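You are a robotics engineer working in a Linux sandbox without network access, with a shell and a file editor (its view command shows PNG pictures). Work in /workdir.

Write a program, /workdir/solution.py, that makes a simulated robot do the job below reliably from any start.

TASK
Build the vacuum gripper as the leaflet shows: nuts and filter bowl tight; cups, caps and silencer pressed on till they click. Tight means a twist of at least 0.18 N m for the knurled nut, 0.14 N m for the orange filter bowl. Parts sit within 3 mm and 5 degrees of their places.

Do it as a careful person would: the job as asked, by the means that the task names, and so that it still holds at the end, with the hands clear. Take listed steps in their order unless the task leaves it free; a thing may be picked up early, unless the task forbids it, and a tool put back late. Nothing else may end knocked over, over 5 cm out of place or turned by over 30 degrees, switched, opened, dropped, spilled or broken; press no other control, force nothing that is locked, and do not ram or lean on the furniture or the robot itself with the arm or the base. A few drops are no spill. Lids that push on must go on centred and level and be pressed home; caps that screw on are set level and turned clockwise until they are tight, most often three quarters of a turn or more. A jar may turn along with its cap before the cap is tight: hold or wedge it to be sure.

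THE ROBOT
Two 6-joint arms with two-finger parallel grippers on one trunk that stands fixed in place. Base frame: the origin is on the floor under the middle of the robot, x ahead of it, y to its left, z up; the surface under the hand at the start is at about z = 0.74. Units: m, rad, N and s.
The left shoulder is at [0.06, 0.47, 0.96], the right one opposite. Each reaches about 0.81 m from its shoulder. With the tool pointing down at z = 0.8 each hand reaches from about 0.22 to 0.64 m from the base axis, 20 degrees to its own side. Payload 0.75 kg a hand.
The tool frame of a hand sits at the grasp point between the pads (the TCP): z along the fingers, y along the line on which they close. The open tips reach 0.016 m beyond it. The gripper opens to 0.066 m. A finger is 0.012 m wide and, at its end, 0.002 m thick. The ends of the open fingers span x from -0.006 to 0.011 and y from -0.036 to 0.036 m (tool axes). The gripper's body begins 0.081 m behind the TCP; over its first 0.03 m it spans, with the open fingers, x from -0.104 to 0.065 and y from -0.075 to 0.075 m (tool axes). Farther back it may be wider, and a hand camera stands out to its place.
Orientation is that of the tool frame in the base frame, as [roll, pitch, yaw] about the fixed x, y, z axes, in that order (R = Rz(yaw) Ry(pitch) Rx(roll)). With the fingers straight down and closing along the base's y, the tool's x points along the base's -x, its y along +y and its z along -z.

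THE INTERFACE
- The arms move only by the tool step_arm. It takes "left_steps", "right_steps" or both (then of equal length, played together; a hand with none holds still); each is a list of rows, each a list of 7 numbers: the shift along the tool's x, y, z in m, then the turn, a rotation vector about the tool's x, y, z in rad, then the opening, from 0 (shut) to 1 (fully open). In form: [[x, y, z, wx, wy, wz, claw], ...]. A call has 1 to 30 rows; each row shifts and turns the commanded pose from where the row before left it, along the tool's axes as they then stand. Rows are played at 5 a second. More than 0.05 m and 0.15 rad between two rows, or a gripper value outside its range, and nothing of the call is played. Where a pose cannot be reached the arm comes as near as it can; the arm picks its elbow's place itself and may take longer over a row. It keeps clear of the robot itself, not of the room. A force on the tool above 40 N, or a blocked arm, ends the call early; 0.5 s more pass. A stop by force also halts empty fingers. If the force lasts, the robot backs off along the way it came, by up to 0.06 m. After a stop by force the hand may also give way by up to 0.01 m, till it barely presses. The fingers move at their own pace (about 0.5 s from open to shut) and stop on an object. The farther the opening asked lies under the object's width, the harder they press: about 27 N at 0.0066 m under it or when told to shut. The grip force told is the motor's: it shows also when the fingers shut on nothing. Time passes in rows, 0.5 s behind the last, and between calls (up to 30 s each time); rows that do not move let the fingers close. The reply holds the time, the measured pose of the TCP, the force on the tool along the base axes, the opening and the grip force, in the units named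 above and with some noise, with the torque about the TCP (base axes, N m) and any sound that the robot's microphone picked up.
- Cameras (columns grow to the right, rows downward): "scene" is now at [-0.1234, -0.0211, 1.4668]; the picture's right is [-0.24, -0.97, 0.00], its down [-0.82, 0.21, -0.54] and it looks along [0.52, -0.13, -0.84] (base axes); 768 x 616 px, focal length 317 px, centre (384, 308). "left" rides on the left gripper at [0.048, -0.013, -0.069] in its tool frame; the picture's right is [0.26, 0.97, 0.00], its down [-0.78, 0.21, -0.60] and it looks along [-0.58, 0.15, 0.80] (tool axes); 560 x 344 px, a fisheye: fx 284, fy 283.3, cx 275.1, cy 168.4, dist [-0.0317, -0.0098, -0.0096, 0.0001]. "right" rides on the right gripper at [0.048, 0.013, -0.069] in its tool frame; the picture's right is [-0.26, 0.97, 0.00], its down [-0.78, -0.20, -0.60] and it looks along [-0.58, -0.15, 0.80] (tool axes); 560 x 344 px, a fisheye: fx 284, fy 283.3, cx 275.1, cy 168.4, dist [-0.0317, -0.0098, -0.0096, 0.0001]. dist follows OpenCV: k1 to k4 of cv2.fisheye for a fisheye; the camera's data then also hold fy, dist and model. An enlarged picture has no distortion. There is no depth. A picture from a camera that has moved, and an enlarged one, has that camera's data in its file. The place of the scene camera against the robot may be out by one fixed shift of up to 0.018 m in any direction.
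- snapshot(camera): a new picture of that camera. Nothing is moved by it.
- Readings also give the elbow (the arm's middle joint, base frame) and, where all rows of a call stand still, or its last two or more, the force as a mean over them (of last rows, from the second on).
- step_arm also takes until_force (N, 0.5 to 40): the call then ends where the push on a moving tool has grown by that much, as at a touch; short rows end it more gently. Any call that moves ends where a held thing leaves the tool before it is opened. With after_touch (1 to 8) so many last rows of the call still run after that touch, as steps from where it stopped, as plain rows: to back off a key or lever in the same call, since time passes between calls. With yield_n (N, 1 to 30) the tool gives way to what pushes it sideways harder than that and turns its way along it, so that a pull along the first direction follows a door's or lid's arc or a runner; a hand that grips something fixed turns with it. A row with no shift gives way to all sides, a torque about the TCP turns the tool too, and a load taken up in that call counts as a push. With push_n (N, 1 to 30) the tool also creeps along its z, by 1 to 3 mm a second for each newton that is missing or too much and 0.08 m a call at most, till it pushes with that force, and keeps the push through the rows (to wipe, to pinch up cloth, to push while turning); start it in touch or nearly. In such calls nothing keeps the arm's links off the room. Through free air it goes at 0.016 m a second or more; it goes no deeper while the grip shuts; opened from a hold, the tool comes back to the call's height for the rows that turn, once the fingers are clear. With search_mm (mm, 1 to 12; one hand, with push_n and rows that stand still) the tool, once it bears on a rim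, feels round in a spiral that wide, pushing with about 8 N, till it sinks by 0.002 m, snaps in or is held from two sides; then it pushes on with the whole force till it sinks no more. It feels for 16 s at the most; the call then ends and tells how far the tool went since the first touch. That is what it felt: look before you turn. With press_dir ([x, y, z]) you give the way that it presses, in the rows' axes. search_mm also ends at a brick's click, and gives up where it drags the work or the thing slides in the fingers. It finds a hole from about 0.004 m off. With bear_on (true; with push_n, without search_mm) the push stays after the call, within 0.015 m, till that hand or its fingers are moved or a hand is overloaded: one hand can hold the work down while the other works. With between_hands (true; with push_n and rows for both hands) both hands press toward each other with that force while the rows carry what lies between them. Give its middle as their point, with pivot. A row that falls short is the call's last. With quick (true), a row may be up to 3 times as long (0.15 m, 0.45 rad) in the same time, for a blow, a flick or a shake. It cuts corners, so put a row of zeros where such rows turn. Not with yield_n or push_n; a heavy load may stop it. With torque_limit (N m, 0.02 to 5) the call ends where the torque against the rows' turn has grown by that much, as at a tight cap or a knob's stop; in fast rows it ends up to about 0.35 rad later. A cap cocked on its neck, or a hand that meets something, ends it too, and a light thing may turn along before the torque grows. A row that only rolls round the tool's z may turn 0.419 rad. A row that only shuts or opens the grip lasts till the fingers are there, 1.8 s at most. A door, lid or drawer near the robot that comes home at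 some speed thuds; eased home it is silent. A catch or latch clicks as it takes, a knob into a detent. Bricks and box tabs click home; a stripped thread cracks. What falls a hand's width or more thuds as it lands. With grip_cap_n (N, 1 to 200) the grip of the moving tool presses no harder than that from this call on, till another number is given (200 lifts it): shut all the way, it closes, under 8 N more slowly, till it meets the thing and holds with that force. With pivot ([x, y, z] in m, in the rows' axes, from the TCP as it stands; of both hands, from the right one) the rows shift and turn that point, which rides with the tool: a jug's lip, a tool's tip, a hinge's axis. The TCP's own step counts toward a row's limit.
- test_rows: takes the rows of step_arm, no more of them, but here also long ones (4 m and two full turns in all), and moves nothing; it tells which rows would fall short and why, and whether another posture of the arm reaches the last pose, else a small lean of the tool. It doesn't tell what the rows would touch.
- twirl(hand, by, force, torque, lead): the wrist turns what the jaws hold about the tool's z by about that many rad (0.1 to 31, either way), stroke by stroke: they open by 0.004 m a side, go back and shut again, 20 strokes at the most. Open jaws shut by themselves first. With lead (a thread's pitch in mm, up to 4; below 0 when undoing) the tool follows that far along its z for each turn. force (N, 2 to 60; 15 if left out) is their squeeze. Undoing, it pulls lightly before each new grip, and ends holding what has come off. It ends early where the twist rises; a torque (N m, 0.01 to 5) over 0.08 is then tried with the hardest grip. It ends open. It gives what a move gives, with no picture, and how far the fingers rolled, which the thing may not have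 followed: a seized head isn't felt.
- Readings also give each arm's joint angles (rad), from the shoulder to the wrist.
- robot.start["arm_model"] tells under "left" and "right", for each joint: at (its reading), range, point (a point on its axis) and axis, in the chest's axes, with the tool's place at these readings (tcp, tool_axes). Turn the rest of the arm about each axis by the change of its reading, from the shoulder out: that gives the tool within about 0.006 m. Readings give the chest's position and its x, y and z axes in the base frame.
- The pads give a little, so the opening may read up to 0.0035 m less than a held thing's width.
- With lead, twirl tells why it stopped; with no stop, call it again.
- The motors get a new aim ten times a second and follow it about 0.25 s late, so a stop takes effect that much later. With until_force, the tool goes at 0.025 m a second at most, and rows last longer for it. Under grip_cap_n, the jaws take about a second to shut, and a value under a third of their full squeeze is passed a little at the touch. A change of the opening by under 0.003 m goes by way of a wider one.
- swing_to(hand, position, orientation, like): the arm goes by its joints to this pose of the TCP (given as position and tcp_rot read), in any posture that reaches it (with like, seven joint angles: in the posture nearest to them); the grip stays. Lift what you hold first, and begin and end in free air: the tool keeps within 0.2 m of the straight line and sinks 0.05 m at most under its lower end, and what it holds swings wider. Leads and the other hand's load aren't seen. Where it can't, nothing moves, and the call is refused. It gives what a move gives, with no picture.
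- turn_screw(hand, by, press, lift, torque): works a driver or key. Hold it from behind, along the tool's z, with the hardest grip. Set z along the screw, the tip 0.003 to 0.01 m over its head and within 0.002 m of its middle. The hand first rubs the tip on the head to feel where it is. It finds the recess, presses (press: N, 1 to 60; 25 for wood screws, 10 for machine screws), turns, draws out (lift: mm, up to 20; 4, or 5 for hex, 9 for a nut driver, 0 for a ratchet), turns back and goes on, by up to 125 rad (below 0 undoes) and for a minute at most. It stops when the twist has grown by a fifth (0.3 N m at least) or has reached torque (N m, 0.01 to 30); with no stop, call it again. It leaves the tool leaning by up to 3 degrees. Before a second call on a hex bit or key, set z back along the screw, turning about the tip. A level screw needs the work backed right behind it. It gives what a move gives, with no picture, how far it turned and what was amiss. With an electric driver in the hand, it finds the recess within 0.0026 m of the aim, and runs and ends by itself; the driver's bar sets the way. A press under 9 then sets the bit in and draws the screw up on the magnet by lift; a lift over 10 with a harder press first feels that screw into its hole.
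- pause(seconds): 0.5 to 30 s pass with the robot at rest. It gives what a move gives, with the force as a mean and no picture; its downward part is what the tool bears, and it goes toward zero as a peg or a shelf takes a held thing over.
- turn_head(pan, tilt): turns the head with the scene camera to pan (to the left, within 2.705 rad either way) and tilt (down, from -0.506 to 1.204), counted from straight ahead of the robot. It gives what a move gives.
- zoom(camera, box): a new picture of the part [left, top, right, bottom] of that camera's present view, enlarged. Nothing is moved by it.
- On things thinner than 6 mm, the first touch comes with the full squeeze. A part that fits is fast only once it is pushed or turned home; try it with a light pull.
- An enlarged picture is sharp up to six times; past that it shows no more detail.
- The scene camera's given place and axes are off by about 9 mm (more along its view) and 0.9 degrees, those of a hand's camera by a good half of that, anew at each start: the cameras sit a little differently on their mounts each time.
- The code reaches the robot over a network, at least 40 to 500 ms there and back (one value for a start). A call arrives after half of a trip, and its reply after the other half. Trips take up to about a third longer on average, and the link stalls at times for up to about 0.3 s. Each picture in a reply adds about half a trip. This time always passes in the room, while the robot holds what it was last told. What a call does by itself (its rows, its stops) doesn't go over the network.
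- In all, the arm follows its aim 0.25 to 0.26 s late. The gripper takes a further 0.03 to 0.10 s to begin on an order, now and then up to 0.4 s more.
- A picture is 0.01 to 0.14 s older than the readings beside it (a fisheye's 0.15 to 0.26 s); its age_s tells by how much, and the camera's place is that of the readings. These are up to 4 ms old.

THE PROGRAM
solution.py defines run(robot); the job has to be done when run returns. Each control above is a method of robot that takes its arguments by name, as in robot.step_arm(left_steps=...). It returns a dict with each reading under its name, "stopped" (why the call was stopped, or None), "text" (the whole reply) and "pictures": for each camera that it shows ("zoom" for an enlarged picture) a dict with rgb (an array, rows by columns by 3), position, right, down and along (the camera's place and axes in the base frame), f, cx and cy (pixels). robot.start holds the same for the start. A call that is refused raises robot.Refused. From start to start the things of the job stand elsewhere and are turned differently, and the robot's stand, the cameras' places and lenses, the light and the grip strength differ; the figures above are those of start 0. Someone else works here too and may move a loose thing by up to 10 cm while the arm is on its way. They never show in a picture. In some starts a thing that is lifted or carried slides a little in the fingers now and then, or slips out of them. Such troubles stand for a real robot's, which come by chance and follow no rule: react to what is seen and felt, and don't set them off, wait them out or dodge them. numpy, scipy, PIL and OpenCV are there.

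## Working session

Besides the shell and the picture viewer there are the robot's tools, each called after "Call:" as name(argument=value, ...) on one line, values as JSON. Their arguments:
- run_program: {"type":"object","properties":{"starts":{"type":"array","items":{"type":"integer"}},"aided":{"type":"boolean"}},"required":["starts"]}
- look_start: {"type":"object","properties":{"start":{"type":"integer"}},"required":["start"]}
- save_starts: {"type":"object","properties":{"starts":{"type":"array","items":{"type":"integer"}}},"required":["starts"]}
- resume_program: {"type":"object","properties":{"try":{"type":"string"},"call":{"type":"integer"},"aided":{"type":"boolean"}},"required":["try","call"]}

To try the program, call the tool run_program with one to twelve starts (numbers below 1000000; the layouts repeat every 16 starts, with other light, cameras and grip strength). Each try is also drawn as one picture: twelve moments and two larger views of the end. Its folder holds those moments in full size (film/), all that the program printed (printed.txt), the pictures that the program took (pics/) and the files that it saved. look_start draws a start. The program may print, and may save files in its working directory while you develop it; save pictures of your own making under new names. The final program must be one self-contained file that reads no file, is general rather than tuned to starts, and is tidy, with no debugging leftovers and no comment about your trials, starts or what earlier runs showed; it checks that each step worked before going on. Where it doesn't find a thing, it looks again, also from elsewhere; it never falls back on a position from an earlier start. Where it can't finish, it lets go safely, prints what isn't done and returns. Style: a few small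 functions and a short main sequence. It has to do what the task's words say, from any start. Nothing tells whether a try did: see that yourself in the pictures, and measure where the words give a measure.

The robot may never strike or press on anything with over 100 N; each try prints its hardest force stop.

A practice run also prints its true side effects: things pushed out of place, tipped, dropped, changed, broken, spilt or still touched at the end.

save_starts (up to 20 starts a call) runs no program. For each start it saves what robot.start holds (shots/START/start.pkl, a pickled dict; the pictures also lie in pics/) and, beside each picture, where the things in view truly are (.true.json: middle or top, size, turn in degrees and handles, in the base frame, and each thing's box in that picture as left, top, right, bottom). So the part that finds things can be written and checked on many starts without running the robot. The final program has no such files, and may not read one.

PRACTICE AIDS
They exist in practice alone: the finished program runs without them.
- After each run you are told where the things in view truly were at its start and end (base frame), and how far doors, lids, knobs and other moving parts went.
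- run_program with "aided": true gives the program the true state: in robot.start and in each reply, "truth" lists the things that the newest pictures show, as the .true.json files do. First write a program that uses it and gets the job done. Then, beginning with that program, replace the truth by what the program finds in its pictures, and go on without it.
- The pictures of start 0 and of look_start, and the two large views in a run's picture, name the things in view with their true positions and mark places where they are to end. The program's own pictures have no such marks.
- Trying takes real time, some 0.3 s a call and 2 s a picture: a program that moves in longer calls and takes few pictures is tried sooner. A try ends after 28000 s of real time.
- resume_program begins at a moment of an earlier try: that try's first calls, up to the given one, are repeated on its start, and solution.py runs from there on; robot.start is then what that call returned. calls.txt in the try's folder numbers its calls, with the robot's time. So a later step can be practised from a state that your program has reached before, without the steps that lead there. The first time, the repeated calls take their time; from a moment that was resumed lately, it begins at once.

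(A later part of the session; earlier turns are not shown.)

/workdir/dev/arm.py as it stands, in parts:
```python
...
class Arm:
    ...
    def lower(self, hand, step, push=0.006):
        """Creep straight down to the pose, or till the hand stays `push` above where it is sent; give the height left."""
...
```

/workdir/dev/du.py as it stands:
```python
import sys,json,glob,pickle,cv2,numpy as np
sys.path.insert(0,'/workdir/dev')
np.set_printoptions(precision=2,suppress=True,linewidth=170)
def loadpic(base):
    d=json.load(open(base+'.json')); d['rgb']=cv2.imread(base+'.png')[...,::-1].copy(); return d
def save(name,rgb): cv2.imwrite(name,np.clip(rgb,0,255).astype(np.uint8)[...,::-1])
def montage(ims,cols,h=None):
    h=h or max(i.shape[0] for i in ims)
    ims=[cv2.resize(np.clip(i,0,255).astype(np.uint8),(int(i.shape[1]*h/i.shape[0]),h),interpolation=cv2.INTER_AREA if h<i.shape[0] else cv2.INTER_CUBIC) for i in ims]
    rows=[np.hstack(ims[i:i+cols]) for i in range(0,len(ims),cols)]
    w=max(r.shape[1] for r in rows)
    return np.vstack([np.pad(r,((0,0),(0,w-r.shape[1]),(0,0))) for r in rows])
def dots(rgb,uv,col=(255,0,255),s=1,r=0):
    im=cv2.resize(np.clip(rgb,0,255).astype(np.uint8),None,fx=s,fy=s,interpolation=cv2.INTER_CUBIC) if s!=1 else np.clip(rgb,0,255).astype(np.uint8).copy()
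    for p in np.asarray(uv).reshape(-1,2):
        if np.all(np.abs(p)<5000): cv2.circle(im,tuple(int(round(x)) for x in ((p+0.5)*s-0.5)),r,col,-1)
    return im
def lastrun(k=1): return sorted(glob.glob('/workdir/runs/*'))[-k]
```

```bash
cd /workdir; cut -c1-200 runs/019_start13/log.txt; grep -v "plate view" runs/019_start12/log.txt | cut -c1-330
```

```text
   # 1 swing_to {}  | 
right 0 joint 0 lat [1.2 1.3 0.6 0.3 0.5 0.6 0.7 1.4] z [2.1 2.6 0.7 1.8 1.8 2.2 2.3 0.7]
right 0 joint 0.05 lat [0.8 0.8 1.1 1.  0.5 0.9 0.2 0.9] z [-0.2  3.4  0.7 -0.3  4.3  2.7  0.7  1.5]
right 0 cart 0 lat [0.6 0.4 1.  1.8 0.8 0.7 1.1 0.5] z [ 1.6  1.3 -1.4 -4.  -4.1 -4.8 -5.5 -8.4]
right 0 cart 0.05 lat [1.4 0.5 0.9 0.7 1.4 0.6 0.8 0.7] z [  0.7  -2.   -2.7  -3.7  -5.6  -8.5  -8.3 -10.2]
right 0 joint 0 lat [1.  0.4 0.8 1.4 1.1 0.7 1.2 1.4] z [-0.7 -1.2 -1.1 -1.1 -0.1  0.2 -1.1 -1.9]
right 0 joint 0.05 lat [1.  0.9 1.  0.7 1.1 1.3 1.  0.7] z [-0.9 -1.2 -1.7 -1.  -0.8 -0.8 -0.2 -0.4]
right 0 cart 0 lat [0.4 0.6 0.9 0.9 1.1 0.8 0.4 0.8] z [-3.3 -3.4 -3.5 -3.3 -2.8 -2.2 -3.4 -3.9]
right 0 cart 0.05 lat [2.1 1.  0.9 0.9 0.6 0.9 2.2 1. ] z [-4.6 -5.3 -5.4 -3.4 -5.4 -4.6 -0.2 -1.1]
   # 1 swing_to {}  | 
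fingers 1.0 [ 48.63 -11.49 -70.81]
fingers 0.96485883 [ 42.07  11.46 -66.71]
plate 0.8411763 [ 0.51 -0.07  0.78]
parts 17
cal [ 18.18   5.75  -0.89   0.28   2.13  23.38   4.25   1.4   -0.96 -57.55   3.69  -5.59   3.85  -0.    -1.15   0.62   5.15  -0.37]
cal [ 24.12  -1.72  -1.5    0.16  -0.26  17.24   4.07   0.11  -4.97 -16.67   7.63 -34.69   3.82  -0.15  -0.72  -1.08   2.7   -2.49]
51 92 filter cartridge left -0.5 seat [-28.   0.]
  part view 1.0 [-6.96  0.08 -0.02] [ 0.09 -0.07 -0.14]
  pick (0.3 0.1 1.7) (0.3 0.0 -11.5 10.3 1 -2 4) (-0.2 -0.1 -3.6 2.3 -5 3 4) (-1.2 1.3 -2.3 -1.3 -0 -0 4) (1.4 -0.9 3.5 -3.6 -8 6 4)
  width 0.0126 33.0 held [1.43 0.   7.19]
  load view 0.92 0.91 [ 0.12  0.1  -0.02] [0.   0.01 0.  ]
TROUBLE the filter cartridge sits badly in the hand Traceback (most recent call last):
  File "solution.py", line 89, in run
    try: fit(b,kind,seats[-1 if os.getcwd().endswith('12') else 0])
         ~~~^^^^^^^^^^^^^^^^^^^^^^^^^^^^^^^^^^^^^^^^^^^^^^^^^^^^^^^
  File "solution.py", line 43, in fit
    hand=line_up(b,a,seat)
  File "/workdir/dev/job.py", line 133, in line_up
    hand = hand_for(bench, arm, seat)
  File "/workdir/dev/job.py", line 118, in hand_for
    raise Trouble(f"the {arm.load.kind.name} sits badly in the hand")
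arm.Trouble: the filter cartridge sits badly in the hand

67 114 filter bowl right 0.2 seat [-28.   0.]
  part view 0.66 [-3.68 -0.77  0.49] [-0.14  0.   -0.01]
  pick (-1.4 1.8 0.4) (0.6 1.6 3.1) (-0.1 0.3 1.4) (0.4 1.2 -10.4 10.6 -2 -4 4) (-1.0 -0.6 -4.0 2.6 -4 -7 4) (-0.3 0.0 0.5 -1.4 1 2 4)
  width 0.0318 32.4 held [-0.38  0.    9.06]
  load view 0.64 0.65 [ 0.06 -0.25 -0.07] [-0.07 -0.03  0.01]
  moved 0.13
  enter (1.2 1.3 -12.9 17.1 16 16 -4) (1.1 1.6 -11.9 14.1 -11 -10 0) (0.4 -0.2 -9.7 11.1 -11 -12 1) (-0.2 -1.1 -8.1 8.1 2 1 4) (-0.2 -0.6 -4.3 5.1 1 1 4) (0.2 0.0 -0.6 2.1 -2 -1 3)
  home (0.2 -0.0 -18.2 18.6 1 1 4) (-0.6 -0.7 -12.9 13.6 4 2 2) (0.2 0.3 -8.0 8.6 -6 -7 2) (0.0 0.1 -7.7 3.6 -15 -14 12)
  pressed: miss [ 0.    0.09 -4.73] flex 0.81 [ 0.04 -0.04 -0.05] [ 0.05  0.   -0.13] ([-27.7, 3.8, 4.5], -60.0, 0, {})
  after ([-27.7, 3.8, 4.5], -60.0, 0, {})
  arc right 18 lean 0.3 q [ 0.68 -0.37  0.65  0.36  1.18 -1.24] [ 0.86 -0.34  0.58 -0.25  1.24  1.36]
  at (0.4 1.1 3.0) (0.4 0.1 -13.2 15.0 -4 -3 2) (-0.5 -0.6 -7.3 7.0 2 1 3) (-0.1 -0.9 -0.6 -0.3 1 1 4)
  stroke 0 ([-27.7, 3.8, 4.5], 172.0, 0) w 31.8 miss [-0.43 -0.26  0.67] -0.4 open [ 0.55 -0.65  2.49] 0.0 back [ 0.39  0.65 -0.11] F [-7.  -5.8  5. ] [-12.2 -14.6   3.3] T -0.09 0.07
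  stroke 1 ([-27.7, 3.8, 3.5], 45.0, 0) w 32.5 miss [ 0.17 -1.01  0.09] -0.3 open [ 0.06 -1.03  1.96] -0.2 back [-1.35  0.31 -0.31] F [5.8 2.9 5.2] [-12.8 -14.6   4.6] T 0.07 0.06
  stroke 2 ([-27.7, 4.8, 3.5], -82.0, 0) w 32.9 miss [-0.6  -0.9  -0.91] -0.8 open [0.53 0.18 1.67] -0.1 back [0.48 0.35 0.34] F [4.8 4.3 4.9] [-10.2 -13.3   3.6] T 0.1 0.08
  stroke 3 ([-27.7, 3.8, 2.5], 148.0, 0) w 32.5 miss [ 0.85 -1.09  0.39] -0.0 open [ 0.54 -0.91  0.47] -0.0 back [-0.42  0.45 -0.55] F [-1.6 -2.6  3.7] [-10.2 -11.4   2.1] T 0.04 0.02
  stroke 4 ([-27.7, 3.8, 2.5], 22.0, 0) w 31.8 miss [ 0.89 -1.28 -1.31] -0.7 open [ 1.34 -0.48  1.68] -0.4 back [ 0.51 -0.25 -0.34] F [-1.7 -2.   4.2] [-11.5 -14.2   6.4] T -0.02 0.1
  stroke 5 ([-27.7, 3.8, 1.5], -105.0, 0) w 32.5 miss [ 0.49 -0.9  -0.  ] -0.7 open [ 0.44 -0.31  1.27] -0.3 back [-0.29  0.82  1.03] F [6.7 5.1 4.4] [-10.9 -13.4   3.9] T 0.14 0.07
  stroke 6 ([-28.7, 3.8, 0.5], 127.0, 0) w 32.9 miss [ 0.58 -1.48 -0.31] -0.4 open [ 0.06 -1.14  0.86] -0.1 back [ 0.78 -0.02 -0.88] F [-1.5 -0.9  4.8] [-12.4 -14.4   3.1] T 0.02 0.08
  stroke 7 ([-27.7, 3.8, 0.5], -1.0, 0) w 32.5 miss [ 0.89 -0.92 -1.81] -0.7 open [ 1.63 -0.22  2.07] -0.1 back [-0.24 -0.06 -0.76] F [-0.5 -0.8  4.4] [-13.1 -14.6   5.4] T 0.11 0.1
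  stroke 8 ([-28.7, 3.8, 0.5], -60.0, 0) w 29.7 miss [-10.42   3.65  -0.9 ] -0.0 open [ 2.1  -2.82  2.26] -0.5 back [-0.13 -0.28  0.76] F [7.3 4.9 4.9] [ -5.2 -10.    0.1] T 0.09 0.25
  stroke 9 ([-28.7, 3.8, 0.5], -60.0, 0) w 32.2 miss [ 0.47 -1.25  1.67] -4.3 open [ 0.68 -1.79  1.99] -0.3 back [-0.19 -0.38 -0.02] F [-16.6 -12.7   2.1] [-10.9 -15.1   1.7] T -0.24 0.87
  stroke 10 ([-28.7, 3.8, 0.5], -60.0, 0) w 32.2 miss [ 0.4  -1.17  0.29] -4.6 open [ 1.13 -0.52  1.46] -0.1 back [-0.1  -0.28 -1.35] F [-13.9 -11.    1.9] [ -9.6 -13.9   1.7] T -0.27 0.88
162 290 spacer right 0.0 seat [ 75. -38.]
  part view 0.92 [-3.02 -0.17  0.48] [ 0.13 -0.13  0.  ]
  pick (-1.4 -0.3 -1.1) (0.1 -0.5 -13.9 13.1 1 1 4) (0.4 -0.0 -6.6 5.1 1 1 4) (-1.1 -1.8 0.2 -1.4 -3 -2 4)
  width 0.0175 33.0 held [-1.7 -0.  10. ]
  load view 0.93 0.92 [ 0.4  -0.28  0.09] [-0.03 -0.02 -0.  ]
  moved 0.24
  enter (0.9 0.7 -16.3 17.6 -4 -4 2) (-0.1 0.5 -13.8 14.6 1 1 3) (-0.5 0.1 -10.6 11.6 1 0 3) (0.2 -0.2 -7.5 8.6 1 0 4) (0.3 -0.5 -4.9 5.6 -3 -3 3) (-0.3 -0.1 -1.3 2.6 0 1 4) (0.5 -0.1 1.1 1.3 12 9 -4)
  home (0.6 0.4 -30.3 30.9 -4 -4 3) (-0.4 -0.3 -24.7 25.9 -9 -8 2) (-0.1 -0.1 -19.8 20.9 2 0 4) (0.4 0.2 -15.7 15.9 2 1 4) (-0.2 -0.6 -11.2 10.9 -3 -1 4) (-0.3 -0.4 -5.3 5.9 0 1 3) (-0.4 -0.4 -3.3 0.9 -3 -3 9) (-0.4 -0.4 -3.1 -2.4 -9 -6 13)
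  pressed: miss [-0.44 -0.41 -0.05] flex 0.73 [-0.01 -0.3  -0.08] [ 0.1   0.03 -0.09] ([73.9, -35.2, -0.0], 0.0, 0, {})
  after ([73.9, -35.2, -0.0], 0.0, 0, {})
198 333 nut left -0.8 seat [ 75. -38.]
  part view 0.81 [-7.16  0.21 -0.4 ] [0.04 0.05 0.12]
  pick (0.4 -0.1 1.6) (0.4 -0.0 -9.8 10.4 2 -1 3) (0.7 0.1 -2.1 2.4 -11 2 5) (0.1 0.2 0.2 0.2 1 -0 5)
  width 0.0255 33.1 held [ 0.76  0.   12.54]
  load view 0.61 0.87 [-0.47  0.01 -0.72] [0.   4.26 0.  ]
  moved 0.17
  enter (-1.8 0.4 -13.1 14.2 -12 17 3) (-1.3 0.5 -10.2 11.2 14 -19 -5) (-1.0 0.5 -9.9 8.2 -1 3 -3) (0.5 -0.9 -0.4 5.2 -12 17 3)
  home (-1.1 0.5 -17.0 16.4 2 -2 3) (-0.4 0.4 -12.2 11.4 -1 0 6) (-1.0 1.1 -12.0 6.4 -8 12 9)
  pressed: miss [-0.98  1.09 -9.  ] flex 0.83 [-0.58  0.55  0.52] [ 0.01  0.3  -0.2 ] ([74.9, -35.2, 25.0], -132.0, 0, {})
  after ([74.9, -35.2, 25.0], -132.0, 0, {})
  arc right 24 lean 0.0 q [ 0.68 -0.65  1.16  0.06  1.06 -0.48] [ 0.68 -0.67  1.19  0.05  1.05  2.53]
  at (0.9 1.3 2.0) (-0.2 0.8 -12.4 14.0 2 2 4) (-0.3 0.7 -4.4 6.0 1 -0 4) (1.1 -0.1 0.5 1.6 -8 -6 4)
  stroke 0 ([74.9, -35.2, 24.0], 57.0, 0) w 25.2 miss [-0.4   0.38  1.51] -0.5 open [-0.14  0.61  1.42] -0.1 back [-0.13  0.43 -0.49] F [-5.3 -3.8  4.8] [ 7.4  5.8 -0.9] T 0.03 0.04
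  stroke 1 ([74.9, -35.2, 23.0], -116.0, 0) w 25.2 miss [-0.41  0.41  0.23] -0.5 open [-0.29 -1.52  0.81] 0.1 back [-1.48  0.27  0.04] F [-2.9 -2.1  0.7] [3.7 2.7 2.3] T 0.04 0.06
  stroke 2 ([74.9, -35.2, 23.0], 70.0, 0) w 25.5 miss [-1.06  0.88  1.04] -0.5 open [-0.82  0.6   0.93] -0.1 back [ 0.07 -0.08 -0.41] F [ 2.   2.4 -0.1] [ 3.9  2.1 -0.6] T 0.04 0.09
  stroke 3 ([74.9, -35.2, 22.0], -102.0, 0) w 25.9 miss [-0.72  0.7   0.43] -0.2 open [-0.21  0.81  0.84] -0.2 back [0.7  0.87 0.35] F [3.2 2.1 0.2] [5.4 3.3 0.5] T 0.05 0.01
  stroke 4 ([74.9, -35.2, 21.0], 87.0, 0) w 25.2 miss [-0.26 -0.22  0.92] -0.6 open [-0.08 -0.1   1.04] -0.5 back [0.99 0.27 0.33] F [-8.3 -7.8  0.2] [ 5.9  4.5 -0.5] T -0.05 0.05
  stroke 5 ([74.9, -35.2, 21.0], -86.0, 0) w 25.2 miss [-0.84  0.18  0.14] -1.0 open [-0.76  0.19  0.14] -0.5 back [-0.77  0.4   1.05] F [-0.9 -1.2 -0.5] [2.6 1.9 0.6] T 0.01 0.08
  stroke 6 ([74.9, -35.2, 20.0], 101.0, 0) w 25.5 miss [-0.8   0.58  1.83] -0.6 open [-0.72  0.49  1.73] -0.2 back [0.62 0.86 0.27] F [-1.2 -1.1  0.1] [ 4.2  1.6 -0.4] T 0.02 0.09
  stroke 7 ([74.9, -35.2, 19.0], -71.0, 0) w 25.9 miss [-0.96  0.16 -0.08] -0.5 open [-0.48  0.48  0.33] -0.2 back [0.02 0.82 0.04] F [-1.7 -2.2 -0.7] [9.6 8.2 0.6] T 0.0 0.08
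  stroke 8 ([74.9, -35.2, 18.0], 118.0, 0) w 25.2 miss [-0.93 -0.16 -0.38] -0.5 open [-0.37  0.26  0.22] -0.2 back [-1.14 -0.35 -0.77] F [-5.1 -4.8  0.6] [ 6.1  4.3 -0.3] T -0.01 0.05
  stroke 9 ([74.9, -35.2, 18.0], -56.0, 0) w 25.2 miss [-0.86  1.27 -0.86] -0.7 open [-0.76  1.17 -0.66] -0.2 back [0.78 0.64 0.57] F [ 1.8  2.4 -0.7] [7.6 6.  2.5] T 0.0 0.15
  stroke 10 ([74.9, -35.2, 17.0], 132.0, 0) w 25.9 miss [-0.81 -0.58  1.51] -0.6 open [0.35 0.56 2.83] -0.4 back [0.09 2.09 1.09] F [7.4 6.  0.6] [ 2.5  3.1 -0.9] T -0.04 -0.01
  stroke 11 ([74.9, -35.2, 16.0], -40.0, 0) w 25.9 miss [-0.98 -1.27  0.74] -0.5 open [ 0.48 -0.02  2.24] -0.5 back [-1.03 -0.04 -1.05] F [-5.3 -4.3 -0.8] [7.2 5.5 0.5] T -0.06 -0.02
  stroke 12 ([74.9, -34.2, 16.0], -146.0, 0) w 25.2 miss [-0.88 -0.16  0.09] -2.5 open [-0.17 -0.75  0.04] -0.7 back [0.47 0.61 0.35] F [ 4.   2.4 -0.1] [ 3.3  1.5 -0.7] T 0.05 0.33
   # 301 step_arm {} stopped in row 24 (right hand): the held thing left the tool; the commanded pose is now the measured one | 
TROUBLE the arm was held up                          ~~~~~^^^^^
  File "solution.py", line 24, in screw
    a.move(*shifted(A[1:],-0.002*UP)); m=a.miss(A[-1]); f,t=a.force,a.torque; w=a.width
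    ~~~~~~^^^^^^^^^^^^^^^^^^^^^^^^^^^
  File "/workdir/dev/arm.py", line 161, in move
    self.play(aims, **options)
    ~~~~~~~~~^^^^^^^^^^^^^^^^^
  File "solution.py", line 83, in play
    play0(s,aims,*x,**k); D.append((s.side,robot.n,s.aim.copy(),s.q.copy(),s.force,s.torque,s.width))
    ~~~~~^^^^^^^^^^^^^^^
  File "/workdir/dev/arm.py", line 149, in play
    raise Trouble("the arm was held up")
arm.Trouble: the arm was held up

305 572 cap right 0.0 seat [  0. -44.]
  part view 0.9 [-1.51 -1.7   1.4 ] [-0.14 -0.24  0.  ]
  pick (-0.9 -3.2 -0.6) (-0.6 -1.3 -0.3) (-1.1 -1.3 -12.7 12.3 1 1 4) (-0.2 0.7 -4.9 4.3 0 1 4) (-0.5 0.3 1.4 -0.7 -5 -6 4)
  width 0.015 33.0 held [-0.5   0.    9.14]
  load view 0.76 0.76 [-0.49 -0.21 -0.1 ] [-0.02  0.   -0.  ]
  moved 0.03
  enter (-0.5 0.6 -16.4 17.3 0 -1 4) (-0.7 -0.8 -13.1 14.3 -4 -4 3) (-0.8 -1.2 -13.2 11.3 12 11 -3) (0.7 0.5 -8.1 8.3 1 1 4) (0.4 0.6 -5.5 5.3 -10 -10 3) (0.3 0.2 -2.3 2.3 -7 -8 3) (0.2 -0.1 0.1 -0.0 0 0 3)
   # 331 step_arm {}  | heard: snap
  home (-0.2 -0.3 -4.4 0.9 -13 -13 8) (-0.5 -0.1 -3.3 -3.5 2 1 16)
  pressed: miss [-0.47 -0.06 -0.31] flex 0.87 [-0.62 -0.29  0.29] [ 0.11  0.01 -0.02] ([-1.1, -39.5, 4.0], 5.0, 0, {})
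  push (-0.3 -0.1 -6.4 3.3 -10 -10 8) (-0.4 -0.3 -6.4 0.3 -4 -4 14) (-0.5 -0.3 -6.2 -2.7 -4 -2 17) (-0.7 -0.3 -6.1 -5.7 -5 -5 21) (-0.7 -0.2 -6.0 -8.7 -11 -11 22)
  pressed: miss [-0.66 -0.16 -0.01] flex 0.87 [-0.72 -0.43  0.44] [ 0.05  0.05 -0.02] ([-1.1, -39.5, 4.0], 5.0, 0, {})
  after ([-1.1, -39.5, 4.0], 5.0, 0, {})
345 624 silencer right 0.0 seat [30.  0.]
  part view 0.95 [-0.99 -1.66 -0.28] [0.11 0.07 0.  ]
  pick (0.1 -1.2 -0.1) (-0.8 -0.6 -12.1 12.1 0 0 4) (-0.1 -0.0 -4.7 4.1 1 1 3) (0.5 0.9 0.9 -0.6 -1 0 4)
  width 0.0143 33.0 held [-0.24 -0.    9.24]
  load view 0.71 0.69 [-0.32 -0.19 -0.07] [-0.01  0.01  0.  ]
  moved 0.03
  enter (0.7 0.2 -14.0 15.3 -12 -9 2) (0.0 0.4 -10.7 12.3 -12 -9 3) (-0.2 -0.3 -8.9 9.3 -6 -6 1) (0.1 0.2 -5.7 6.3 2 1 4) (-0.2 0.3 -1.4 3.3 -11 -9 2) (-0.7 -0.2 -3.0 1.9 4 3 -3) (-0.6 -0.2 2.4 -1.0 -1 -2 3)
  home (-0.4 -0.1 -1.8 0.0 11 9 -0) (-0.4 -0.1 -1.1 -1.8 -5 -5 10) (-0.5 -0.2 -1.1 -2.8 2 1 13) (-0.5 -0.1 -1.0 -3.9 4 3 15)
  pressed: miss [-0.55 -0.09  1.98] flex 0.85 [-0.6  -0.35  0.22] [ 0.07 -0.19 -0.06] None
  push (-0.5 -0.2 -4.1 1.0 -12 -10 6) (-0.6 -0.2 -4.0 -2.0 -2 -3 13) (-0.6 -0.2 -4.0 -5.0 -0 -3 15) (-0.8 -0.3 -3.8 -8.0 -0 -1 20) (-0.8 -0.3 -3.7 -11.0 -14 -12 20)
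  pressed: miss [-0.79 -0.32  2.31] flex 0.86 [-0.75 -0.45  0.41] [ 0.05 -0.08 -0.08] None
  after None
385 672 cup right 0.0 seat [ 75. -38.]
  part view 0.83 [-0.98 -0.65 -0.42] [ 0.04 -0.05  0.01]
  pick (0.7 -0.8 -0.4) (0.7 1.3 -11.4 12.4 -2 -1 3) (-0.0 -0.1 -3.3 4.4 0 -0 4) (-1.3 -0.5 -1.3 1.1 0 0 4) (-0.5 -0.4 0.8 -0.2 0 0 4)
  width 0.0374 32.7 held [-0.26 -0.    8.54]
  load view 0.63 0.51 [-0.29 -0.32 -0.06] [-0.03  0.    0.  ]
  moved 0.08
  enter (1.0 1.0 -15.3 15.9 -8 -7 2) (0.7 0.6 -12.3 12.9 1 1 3) (0.3 0.3 -9.8 9.9 -2 -0 3) (0.0 0.1 -6.6 6.9 2 1 4) (-0.2 -0.2 -4.4 3.9 1 -0 4) (-0.4 0.0 -1.3 0.9 0 1 3) (-0.2 -0.6 0.5 -0.5 1 0 3)
  home (-0.1 -0.2 -2.8 1.5 -3 -3 6) (-0.2 -0.3 -2.7 -1.2 -5 -5 9) (-0.3 -0.3 -2.6 -3.9 0 -0 15)
  pressed: miss [-0.33 -0.34  0.41] flex 0.72 [-0.6  -0.24 -0.15] [ 0.05 -0.16 -0.07] ([73.9, -34.2, 30.0], -89.0, 0, {})
  push (-0.5 -0.4 -5.5 2.5 -12 -9 6) (-0.5 -0.3 -5.4 -0.5 -5 -4 14) (-0.5 -0.4 -5.3 -3.5 -3 -5 18) (-0.5 -0.4 -5.2 -6.5 -7 -5 20) (-0.5 -0.5 -5.0 -9.5 -6 -5 22)
  pressed: miss [-0.53 -0.48  0.96] flex 0.72 [-0.65 -0.16  0.1 ] [-0.01 -0.1  -0.02] ([73.9, -34.2, 30.0], -89.0, 0, {})
  after ([73.9, -34.2, 30.0], -89.0, 0, {})
```

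```bash
cd /workdir; ls -l --time-style=full-iso runs/019_start4 runs/019_start12 | cut -c24-; ls -l --time-style=full-iso runs/018_start12 | cut -c24-; grep -v "plate view" runs/019_start4/log.txt | grep -v '^  *\(File\|try\|~\|a\.\|self\|hand\)' | cut -c1-215
```

```text
t   94233 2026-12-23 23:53:18.845549360 +0000 D.pkl
t    8709 1970-01-01 00:00:00.000000000 +0000 calls.txt
t    4096 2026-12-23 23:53:48.217550599 +0000 film
t 1167147 1970-01-01 00:00:00.000000000 +0000 film.png
t   13900 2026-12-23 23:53:18.841549360 +0000 log.txt
t    4096 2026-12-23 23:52:48.741548090 +0000 ov
t    4096 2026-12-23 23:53:18.839239662 +0000 pics
t       0 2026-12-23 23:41:27.999046650 +0000 printed.txt
t    5643 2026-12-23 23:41:27.593830070 +0000 solution.py



t   90519 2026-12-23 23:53:49.675732548 +0000 D.pkl
t    8503 1970-01-01 00:00:00.000000000 +0000 calls.txt
t    4096 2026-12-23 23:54:22.097552028 +0000 film
t 1188874 1970-01-01 00:00:00.000000000 +0000 film.png
t   13631 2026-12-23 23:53:49.669550660 +0000 log.txt
t    4096 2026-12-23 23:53:15.129549203 +0000 ov
t    4096 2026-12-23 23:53:49.665044210 +0000 pics
t       0 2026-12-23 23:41:25.854405326 +0000 printed.txt
t    5643 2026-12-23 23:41:25.503046924 +0000 solution.py

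t   82467 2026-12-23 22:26:30.635158376 +0000 D.pkl
t    7779 1970-01-01 00:00:00.000000000 +0000 calls.txt
t    4096 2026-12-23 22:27:07.565331244 +0000 film
t 1190300 1970-01-01 00:00:00.000000000 +0000 film.png
t   12909 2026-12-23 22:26:30.625329686 +0000 log.txt
t    4096 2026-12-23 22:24:15.093323969 +0000 ov
t    4096 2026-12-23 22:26:30.624440619 +0000 pics
t       0 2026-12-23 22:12:11.629423788 +0000 printed.txt
t    4350 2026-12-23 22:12:11.319154236 +0000 solution.py
   # 1 swing_to {}  | 
fingers 1.0 [ 38.82 -15.07 -61.1 ]
fingers 0.974452 [ 39.84  15.43 -63.08]
plate 0.83740175 [ 0.52 -0.18  0.79]
parts 16
cal [ 21.34  -3.5   -0.29  -1.25  -0.66   6.16  -1.42   1.53  -1.43 -11.87 -38.25 -48.65   3.44   0.41  -0.58   0.82   2.35  -3.47]
no view 3
no view 4
cal [ 29.83  -5.02   0.08   1.63  -0.13  -0.34   0.83   2.06   1.52  -9.09 -20.93  -5.12   3.21   0.08  -1.51  -2.09   4.03  -0.37]
45 83 filter cartridge left -0.4 relay [-170.   -77.5]
  part view 0.96 [-4.95  0.2  -0.61] [-0.12  0.38  0.  ]
  pick (0.5 -0.3 3.4) (-0.4 0.1 -8.1 8.6 1 -2 3) (0.1 -0.4 0.7 0.6 -0 -0 3)
  width 0.0126 32.7 held [ 0.77 -0.    9.52]
  load view 0.0 0.0 [ 0.  0. -0.] [-0. -0.  0.]
  moved 0.0
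  set down (-0.3 -0.0 0.1) (-1.7 0.2 -11.4 10.9 -2 3 3) (0.5 -1.1 -6.3 6.9 1 -1 3) (-0.2 -0.8 -2.6 2.9 -7 10 6) (-0.4 -0.3 -2.5 0.3 -4 7 7) (-0.7 -0.2 -2.7 -2.1 -5 6 11)
66 116 filter cartridge right -0.1 seat [-28.  -0.]
  part view 0.98 [ 0.74 -0.67  0.61] [ 0.17  0.08 -0.34]
  pick (0.7 0.9 3.2) (-0.2 0.3 -8.1 8.8 2 2 5) (-1.8 -1.3 -2.5 0.8 1 -0 3) (-0.7 0.5 2.3 -1.7 -7 -11 2)
  width 0.0126 32.5 held [ 1.88 -0.    6.13]
  load view 0.89 0.92 [ 0.17 -0.07 -0.  ] [-0.01 -0.01 -0.  ]
TROUBLE the filter cartridge sits badly in the hand Traceback (most recent call last):
    raise Trouble(f"the {arm.load.kind.name} sits badly in the hand")
arm.Trouble: the filter cartridge sits badly in the hand

84 151 filter bowl right 0.0 seat [-28.  -0.]
  part view 0.77 [-3.48 -0.61  1.18] [-0.   -0.06  0.  ]
  pick (-1.7 0.5 0.5) (-0.0 0.6 -11.1 11.5 1 1 4) (0.1 -0.2 -3.1 3.5 1 2 4) (0.8 -0.3 -0.2 0.4 2 2 4)
  width 0.0318 32.6 held [-0.03 -0.   10.1 ]
  load view 0.72 0.72 [ 0.   -0.22  0.21] [-0.06 -0.    0.  ]
  moved 0.07
  enter (-0.2 -0.2 -14.0 14.2 2 1 4) (0.5 0.0 -10.4 11.2 2 2 4) (1.4 -0.3 -6.6 8.2 -11 -7 2) (0.1 -0.3 -4.5 5.2 1 1 2) (-0.1 -0.2 -1.4 2.2 -2 -2 3) (0.4 -0.0 -0.4 0.8 8 6 0)
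  home (0.0 0.1 -17.8 18.4 3 2 4) (-0.1 0.2 -13.2 13.4 0 0 3) (-0.3 -0.1 -8.0 8.4 3 2 5) (-0.4 -0.1 -7.9 3.4 -2 -2 12)
  pressed: miss [-0.35 -0.14 -4.9 ] flex 0.84 [-0.45 -0.22 -0.22] [ 0.07 -0.2   0.04] ([-27.5, 2.5, 4.5], 0.0, 0, {})
  after ([-27.5, 2.5, 4.5], 0.0, 0, {})
  arc right 24 lean 0.0 q [ 0.65 -0.51  0.89  0.02  1.23 -0.35] [ 0.64 -0.53  0.93  0.01  1.21  2.66]
  at (-0.3 -0.1 0.1) (-0.2 0.6 -18.0 17.9 2 1 3) (-0.8 0.9 -10.1 9.9 -7 -6 2) (0.2 0.1 -1.8 1.9 1 -0 4) (0.7 0.3 1.1 0.1 -13 -10 2)
  stroke 0 ([-27.5, 2.5, 3.5], -172.0, 0) w 32.9 miss [-0.97 -0.62  1.87] -0.1 open [-0.89 -0.5   1.87] 0.3 back [-0.42 -0.08 -0.53] F [-13.6 -10.7   2.7] [15.2 11.8 -1.8] T -0.02 0.1
  stroke 1 ([-27.5, 2.5, 3.5], 17.0, 0) w 32.6 miss [-0.96 -0.03  0.04] -0.3 open [-1.07 -0.52  0.29] -0.1 back [-0.32  0.12  0.28] F [ 3.   2.4 -0.6] [6.9 4.6 0.6] T -0.05 0.1
  stroke 2 ([-27.5, 2.5, 2.5], -156.0, 0) w 31.8 miss [-1.13 -0.45  1.15] -0.6 open [-0.66 -0.95  0.74] 0.0 back [ 0.25  0.33 -0.62] F [4.1 2.1 0.3] [11.9  8.6  0.3] T -0.04 0.04
  stroke 3 ([-27.5, 3.5, 1.5], 31.0, 0) w 32.6 miss [-1.17 -0.73 -0.76] -0.1 open [-0.67 -0.43  0.23] 0.0 back [-0.62 -0.19  1.06] F [-2.7 -2.9  0.2] [12.6  8.   2.5] T -0.05 0.05
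  stroke 4 ([-27.5, 2.5, 1.5], -141.0, 0) w 32.9 miss [-0.36  0.07  0.78] -0.2 open [-0.37 -0.03  0.68] 0.0 back [ 0.07  1.02 -1.42] F [-2.9 -2.4 -0.6] [11.8  8.9  0.8] T -0.01 0.04
  stroke 5 ([-27.5, 2.5, 0.5], 47.0, 0) w 32.6 miss [-0.75 -0.34 -0.72] -0.4 open [-0.07 -0.33  1.26] 0.1 back [-0.13  0.22 -1.63] F [ 3.2  1.8 -0.3] [12.8  8.8 -0.3] T 0.01 0.07
   # 154 step_arm {} stopped in row 23 (right hand): the held thing left the tool; the commanded pose is now the measured one | 
TROUBLE the arm was held up                          ~~~~~^^^^^
    play0(s,aims,*x,**k); D.append((s.side,robot.n,s.aim.copy(),s.q.copy(),s.force,s.torque,s.width))
    raise Trouble("the arm was held up")
arm.Trouble: the arm was held up

158 302 spacer right -0.2 seat [-75.  38.]
  part view 0.92 [-2.44 -0.07  0.4 ] [0.01 0.23 0.  ]
  pick (-1.5 -1.8 -3.2) (-0.4 -1.1 -1.0) (-0.2 -0.4 -13.6 13.0 2 2 4) (-0.1 -0.5 -6.2 5.0 0 2 4) (0.8 0.4 0.7 -1.3 -5 -4 4)
  width 0.0174 32.6 held [-0.6  -0.    9.16]
  load view 0.65 0.58 [-0.   -0.23 -0.05] [-0.02  0.   -0.  ]
  moved 0.36
  enter (0.8 2.0 -13.5 15.7 -11 -10 2) (-1.0 0.0 -11.5 12.7 2 0 3) (0.4 -0.8 -8.6 9.7 -6 -5 2) (-0.1 -0.2 -6.1 6.7 2 2 4) (0.8 0.7 -1.8 3.7 -14 -11 1) (-0.5 -0.1 -1.9 1.9 13 12 -2) (-0.7 -0.6 -2.1 0.0 10 8 -1) (0.5 
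  home (0.1 -0.5 -28.0 28.4 -7 -6 2) (-0.1 -0.4 -23.5 23.4 3 2 4) (0.1 -0.4 -18.6 18.4 2 2 4) (0.4 0.4 -13.5 13.4 -4 -3 3) (-0.4 0.1 -8.8 8.4 -1 -1 4) (-0.0 0.2 -3.7 3.4 2 3 3) (-0.5 -0.5 -2.9 -0.3 -2 -2 8) (-0.6 -0
  pressed: miss [-0.62 -0.64  0.13] flex 0.73 [ 0.11 -0.37  0.35] [ 0.02 -0.21 -0.1 ] ([-75.4, 41.7, 0.0], 91.0, 0, {})
  after ([-75.4, 41.7, 0.0], 91.0, 0, {})
197 361 nut right -0.2 seat [-75.  38.]
  part view 0.73 [-1.89 -0.87 -0.34] [-0.09  0.03  0.  ]
  pick (1.1 1.7 0.7) (-0.7 0.1 0.6) (-1.6 -0.7 -13.0 11.4 2 2 5) (-0.9 -0.5 -5.2 3.4 2 1 4) (1.1 0.6 0.8 -1.8 -7 -5 5)
  width 0.0252 32.9 held [-0.28  0.   10.  ]
  load view 0.66 0.71 [-0.08 -0.19 -0.11] [-0.01 -0.01 -0.  ]
  moved 0.18
  enter (0.3 0.7 -13.7 16.3 -14 -12 1) (-0.1 0.3 -10.0 13.3 16 15 -4) (-0.3 0.2 -8.5 10.3 9 6 -3) (0.0 0.7 -5.6 7.3 2 1 4) (0.8 1.0 -1.1 4.3 -11 -9 1) (0.3 -0.5 -1.7 3.1 4 4 -3) (-0.2 -0.7 -0.3 1.4 -6 -4 2)
  home (-0.4 -0.6 -15.9 16.3 2 2 6) (-0.7 -0.6 -15.1 11.3 1 1 10) (-0.5 -0.1 -10.2 6.3 -5 -3 10) (-0.6 -0.2 -10.1 1.3 -5 -4 14)
  pressed: miss [-0.64 -0.16 -7.09] flex 0.75 [-0.03 -0.08  0.61] [ 0.15 -0.22  0.02] ([-75.4, 41.7, 25.0], 91.0, 0, {})
  after ([-75.4, 41.7, 25.0], 91.0, 0, {})
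  arc right 18 lean 0.3 q [ 0.57 -0.33  0.56  0.32  1.3  -1.28] [ 0.76 -0.37  0.63 -0.28  1.24  1.3 ]
  at (1.5 1.2 3.7) (0.8 0.2 3.0) (-0.7 -0.3 -15.5 13.0 -2 -1 4) (-1.7 -0.5 -9.2 5.0 3 1 4) (-1.2 0.3 -1.1 -3.0 3 3 4) (-0.0 -0.4 1.8 -4.1 -14 -8 0)
  stroke 0 ([-74.4, 40.7, 24.0], -36.0, 0) w 25.2 miss [0.42 0.8  1.97] -0.2 open [0.81 1.   1.5 ] -0.0 back [ 1.    0.33 -2.65] F [-5.8 -4.1  3.3] [-12.  -12.4   0.8] T 0.02 0.05
  stroke 1 ([-74.4, 40.7, 24.0], -160.0, 0) w 25.5 miss [-0.49  0.73 -1.84] -0.2 open [-0.19  0.81 -0.52] -0.0 back [ 0.4   0.42 -0.98] F [2.5 1.  1.7] [-15.  -13.8   3.7] T 0.08 0.07
  stroke 2 ([-74.4, 40.7, 23.0], 73.0, 0) w 25.5 miss [-0.7   0.63 -0.82] -0.0 open [-0.1   0.21  0.1 ] 0.2 back [ 0.01 -0.07 -1.46] F [4.9 2.2 4.3] [-14.5 -14.9   3.6] T 0.1 0.12
  stroke 3 ([-74.4, 41.7, 23.0], -55.0, 0) w 25.9 miss [-1.18  0.54 -0.96] -0.4 open [-0.48  0.31 -0.04] -0.2 back [ 0.38 -0.19 -0.78] F [2.  1.3 2.7] [-13.3 -13.6   2.9] T 0.08 0.08
  stroke 4 ([-74.4, 40.7, 22.0], 176.0, 0) w 25.2 miss [-0.56  0.3  -0.36] -0.3 open [0.   0.8  2.39] 0.1 back [ 1.08  0.84 -0.34] F [-18.  -10.3   0.4] [-13.1 -13.5   1.3] T -0.17 0.08
  stroke 5 ([-74.4, 40.7, 22.0], 51.0, 0) w 25.2 miss [ 0.41  0.15 -0.11] -0.5 open [-0.31 -0.17  1.71] 0.0 back [-1.29  0.02 -0.1 ] F [-11.8  -7.8   2. ] [-14.2 -12.3   4.3] T -0.09 0.08
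  stroke 6 ([-74.4, 41.7, 21.0], -76.0, 0) w 25.5 miss [-0.67  0.11  0.05] -0.2 open [0.1  0.61 2.  ] -0.0 back [-0.11  0.42 -0.54] F [-1.  -1.5  4.7] [-12.7 -12.7   1.9] T 0.01 0.08
  stroke 7 ([-74.4, 41.7, 21.0], 157.0, 0) w 25.9 miss [-0.37 -0.29 -0.83] -0.2 open [-0.29 -0.31  0.09] 0.2 back [ 0.31 -0.58  0.2 ] F [1.  0.6 3.3] [-12.8 -13.7   3.6] T 0.0 0.09
  stroke 8 ([-74.4, 41.7, 20.0], 28.0, 0) w 25.5 miss [-0.98 -0.06  0.66] -0.4 open [-1.08  0.22  0.77] -0.2 back [0.38 0.23 0.03] F [3.2 1.7 2.6] [-13.5 -12.4   2. ] T 0.09 0.07
  stroke 9 ([-74.4, 40.7, 20.0], -99.0, 0) w 25.2 miss [-0.05 -0.33 -0.55] -0.3 open [ 0.62 -0.01  2.3 ] -0.1 back [0.21 0.24 0.43] F [-11.2  -6.3   2.5] [-13.3 -14.1   3.3] T -0.02 0.12
  stroke 10 ([-74.4, 40.7, 19.0], 136.0, 0) w 25.5 miss [ 0.03 -0.37  0.58] -0.5 open [-0.07 -0.28  0.58] -0.3 back [ 0.1   0.55 -0.47] F [-12.   -7.3   1.7] [-12.6 -12.9   2.2] T -0.04 0.09
  stroke 11 ([-75.4, 40.7, 19.0], 9.0, 0) w 25.9 miss [ 0.12 -0.68 -0.72] -0.3 open [ 0.12 -0.09 -0.2 ] -0.2 back [ 0.21 -0.07 -1.27] F [-10.3  -6.1   2.1] [-14.1 -13.7   3.6] T -0.04 0.06
  stroke 12 ([-75.4, 41.7, 18.0], -119.0, 0) w 25.5 miss [-0.26 -0.59 -0.92] -0.4 open [-0.09 -0.57  2.43] -0.2 back [-0.23  0.34 -0.49] F [2.4 2.  3.9] [-14.7 -13.7   4.4] T 0.14 0.09
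  stroke 13 ([-75.4, 41.7, 18.0], 113.0, 0) w 25.2 miss [-0.09 -0.91 -0.92] 0.2 open [-0.67 -0.91 -0.53] 0.0 back [-0.02 -0.57  0.42] F [6.7 3.4 4.1] [-14.5 -14.9   3.8] T 0.13 0.06
  stroke 14 ([-75.4, 41.7, 17.0], -12.0, 0) w 25.5 miss [-0.5  -0.28  0.49] 0.1 open [-0.6  -0.19  0.49] 0.1 back [ 0.3   1.16 -0.57] F [-16.9 -10.9   0.4] [-13.5 -12.3   0.9] T -0.14 0.11
  stroke 15 ([-75.4, 40.7, 17.0], -132.0, 0) w 25.2 miss [-0.59 -0.61 -1.19] 0.2 open [ 0.01 -0.31  1.04] 0.2 back [-0.29  0.13 -1.37] F [-4.6 -3.5  2.7] [-14.1 -14.2   4.2] T 0.11 0.09
  stroke 16 ([-75.4, 41.7, 16.0], 101.0, 0) w 25.9 miss [ 0.14 -0.8  -0.92] -0.3 open [ 0.71 -0.49  2.33] -0.1 back [-0.7  -0.16 -0.56] F [-6.1 -3.9  2.7] [-14.4 -13.9   4.4] T 0.02 0.09
  stroke 17 ([-75.4, 41.7, 16.0], 77.0, 0) w 25.5 miss [ 0.36 -1.   -0.01] -0.7 open [ 1.24 -0.31  1.63] -0.5 back [0.47 0.85 0.45] F [3.  1.9 2.4] [-13.2 -12.2   3.4] T 0.06 0.16
  stroke 18 ([-75.4, 40.7, 16.0], 77.0, 0) w 25.5 miss [-0.45 -0.21  1.29] -0.5 open [0.11 0.3  2.43] -0.1 back [ 0.09 -1.16  0.94] F [-4.1 -2.2  1.4] [-12.5 -14.1   2.2] T 0.01 0.11
  stroke 19 ([-75.4, 40.7, 16.0], 76.0, 0) w 25.5 miss [ 0.94 -1.17  1.  ] -0.8 open [ 0.72 -1.    1.43] -0.1 back [ 0.2  -0.66  0.24] F [-10.8  -6.3   2.8] [-13.6 -13.9   1.8] T -0.07 0.13
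340 671 cap right 0.0 seat [-0. 44.]
  part view 0.9 [-1.06 -0.17  1.1 ] [ 0.2  -0.04  0.  ]
  pick (-0.2 -0.4 -1.3) (1.1 -0.5 -13.2 13.3 -6 0 4) (0.5 -0.8 -4.8 5.3 1 -1 4) (-0.5 -0.8 -0.3 0.4 2 0 3)
  width 0.0148 32.9 held [-0.67  0.   10.42]
  load view 0.9 0.82 [ 0.19 -0.02  0.02] [-0.   -0.01 -0.  ]
  moved 0.02
  enter (-1.4 0.1 -12.9 11.5 16 10 -2) (-0.1 1.4 -7.8 8.5 3 2 4) (-0.0 -0.2 -6.4 5.5 -9 -6 5) (-0.1 -0.4 -2.4 2.5 3 2 4) (-0.1 -0.5 -0.5 0.0 -11 -7 3)
   # 361 step_arm {}  | heard: snap
  home (-0.4 -0.7 -4.4 1.5 -5 -2 9) (-0.4 -0.7 -4.4 -2.9 -8 -4 12)
  pressed: miss [-0.39 -0.7  -1.43] flex 0.76 [-0.11  0.01 -0.12] [-0.04  0.04  0.08] ([-0.3, 46.4, 4.0], 174.0, 0, {})
  push (-0.4 -0.8 -7.4 4.4 -10 -6 6) (-0.4 -0.8 -7.4 1.4 -3 -1 11) (-0.5 -0.7 -7.3 -1.6 4 4 15) (-0.6 -0.8 -7.0 -4.6 1 0 18) (-0.9 -0.9 -6.9 -7.6 -16 -9 19)
  pressed: miss [-0.9  -0.9  -0.95] flex 0.76 [-0.65 -0.21 -0.15] [-0.14 -0.05 -0.01] ([-0.3, 47.4, 4.0], 174.0, 0, {})
   # 374 step_arm {}  | heard: pop
  after ([-0.3, 46.4, 6.0], 176.0, 0, {})
376 723 cup right -0.2 seat [-75.  38.]
  part view 0.78 [-0.97  0.25 -0.35] [-0.04  0.02  0.  ]
  pick (0.9 1.4 -0.7) (0.4 0.3 -11.8 12.7 1 -0 3) (0.1 -0.6 -4.4 4.7 3 1 4) (0.6 -0.4 0.4 0.3 3 1 4)
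  width 0.0381 33.3 held [-0.37  0.    9.59]
  load view 0.66 0.67 [-0.14 -0.27 -0.06] [-0.04  0.01 -0.01]
  moved 0.03
  enter (-1.4 -0.6 -14.8 14.1 16 13 -0) (-0.8 -0.8 -12.8 11.1 15 12 0) (-0.0 0.2 -8.2 8.1 11 9 0) (0.8 0.5 -4.9 5.1 -2 -2 4) (0.3 -0.1 -1.4 2.1 -13 -10 1) (0.4 0.0 -0.2 0.7 6 4 3)
  home (-0.0 -0.2 -3.7 2.2 3 2 6) (-0.0 0.1 -2.5 -1.5 3 3 10)
  pressed: miss [-0.01  0.1   0.48] flex 0.83 [-0.33  0.14  0.33] [ 0.   -0.11  0.25] ([-75.4, 41.7, 30.0], -49.0, 0, {})
  push (-0.1 -0.1 -5.5 2.4 -14 -13 5) (-0.3 0.0 -5.4 -0.6 -8 -6 11) (-0.2 0.0 -5.5 -3.6 -12 -9 12) (-0.4 -0.1 -5.4 -6.6 -2 -3 16) (-0.5 -0.2 -5.3 -9.6 -4 -3 19)
  pressed: miss [-0.51 -0.2   0.68] flex 0.85 [-0.72  0.04  0.29] [-0.12 -0.07  0.08] ([-75.4, 41.7, 30.0], -49.0, 0, {})
  after ([-75.4, 41.7, 30.0], -49.0, 0, {})
```

```bash
cd /workdir
ls runs/019_start4/ov | grep load | tr '\n' ' '; ls runs/019_start12/ov | grep load| tr '\n' ' '; python3 - <<'E'
import sys; sys.path.insert(0,'/workdir/dev')
from du import *
a=sorted(glob.glob('/workdir/runs/019_start4/ov/*load*')); b=sorted(glob.glob('/workdir/runs/019_start12/ov/*load*'))
ims=[cv2.imread(f)[...,::-1][40:480,340:780] for f in (a[0],a[1],a[3],b[3],b[5],b[1])]
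save('/tmp/a.png',montage(ims,3))
E
```

```text
0056_load.jpg 0080_load.jpg 0096_load.jpg 0170_load.jpg 0210_load.jpg 0352_load.jpg 0387_load.jpg 0063_load.jpg 0081_load.jpg 0173_load.jpg 0210_load.jpg 0319_load.jpg 0356_load.jpg 0397_load.jpg 
```

View /tmp/a.png

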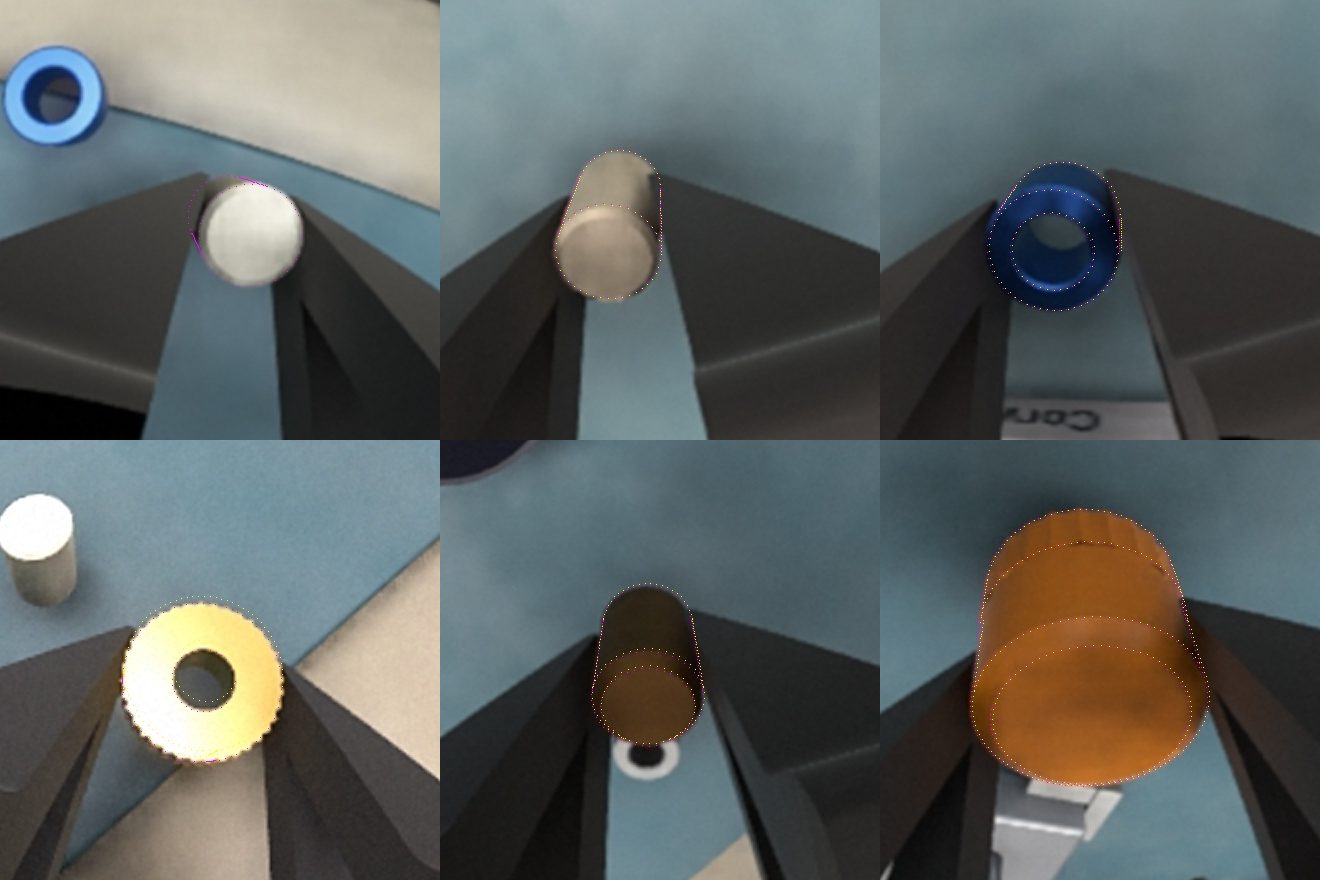

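```bash
cd /workdir; cat > /tmp/m.py <<'E'
import sys; sys.path.insert(0,'/workdir/dev')
from du import *
from sight import *
out=[]
for s in (0,10,6):
    D=pickle.load(open(f'/workdir/runs/009_start{s}/D.pkl','rb'))
    if s==0: print(D.keys(),[(z['cx'],z['cy'],z['f'],z['rgb'].shape) for z in D['z']], D['scene']['f'],D['scene']['cx'],D['scene']['cy'])
    Z=D['z']; cx=max(z['cx'] for z in Z); cy=max(z['cy'] for z in Z); M=np.zeros((1300,3200,3))
    for z in Z:
        x,y=int(round(cx-z['cx'])),int(round(cy-z['cy'])); h,w=z['rgb'].shape[:2]; M[y:y+h,x:x+w]=z['rgb']
    out.append(cv2.resize(M[:1240,:3080],None,fx=.45,fy=.45,interpolation=cv2.INTER_AREA))
save('/tmp/a.png',np.vstack(out))
E
python3 /tmp/m.py
```

```text
dict_keys(['truth', 'start', 'z', 'f', 'r', 'scene', 't2']) [(1270.3, 389.3, 1897.5, (616, 768, 3)), (648.9, 389.3, 1897.5, (616, 768, 3)), (28.2, 389.3, 1897.5, (616, 768, 3)), (-592.6, 389.3, 1897.5, (616, 768, 3)), (1270.3, 206.3, 1897.5, (616, 768, 3)), (648.9, 206.3, 1897.5, (616, 768, 3)), (28.2, 206.3, 1897.5, (616, 768, 3)), (-592.6, 206.3, 1897.5, (616, 768, 3))] 317.3 384.0 308.0
```

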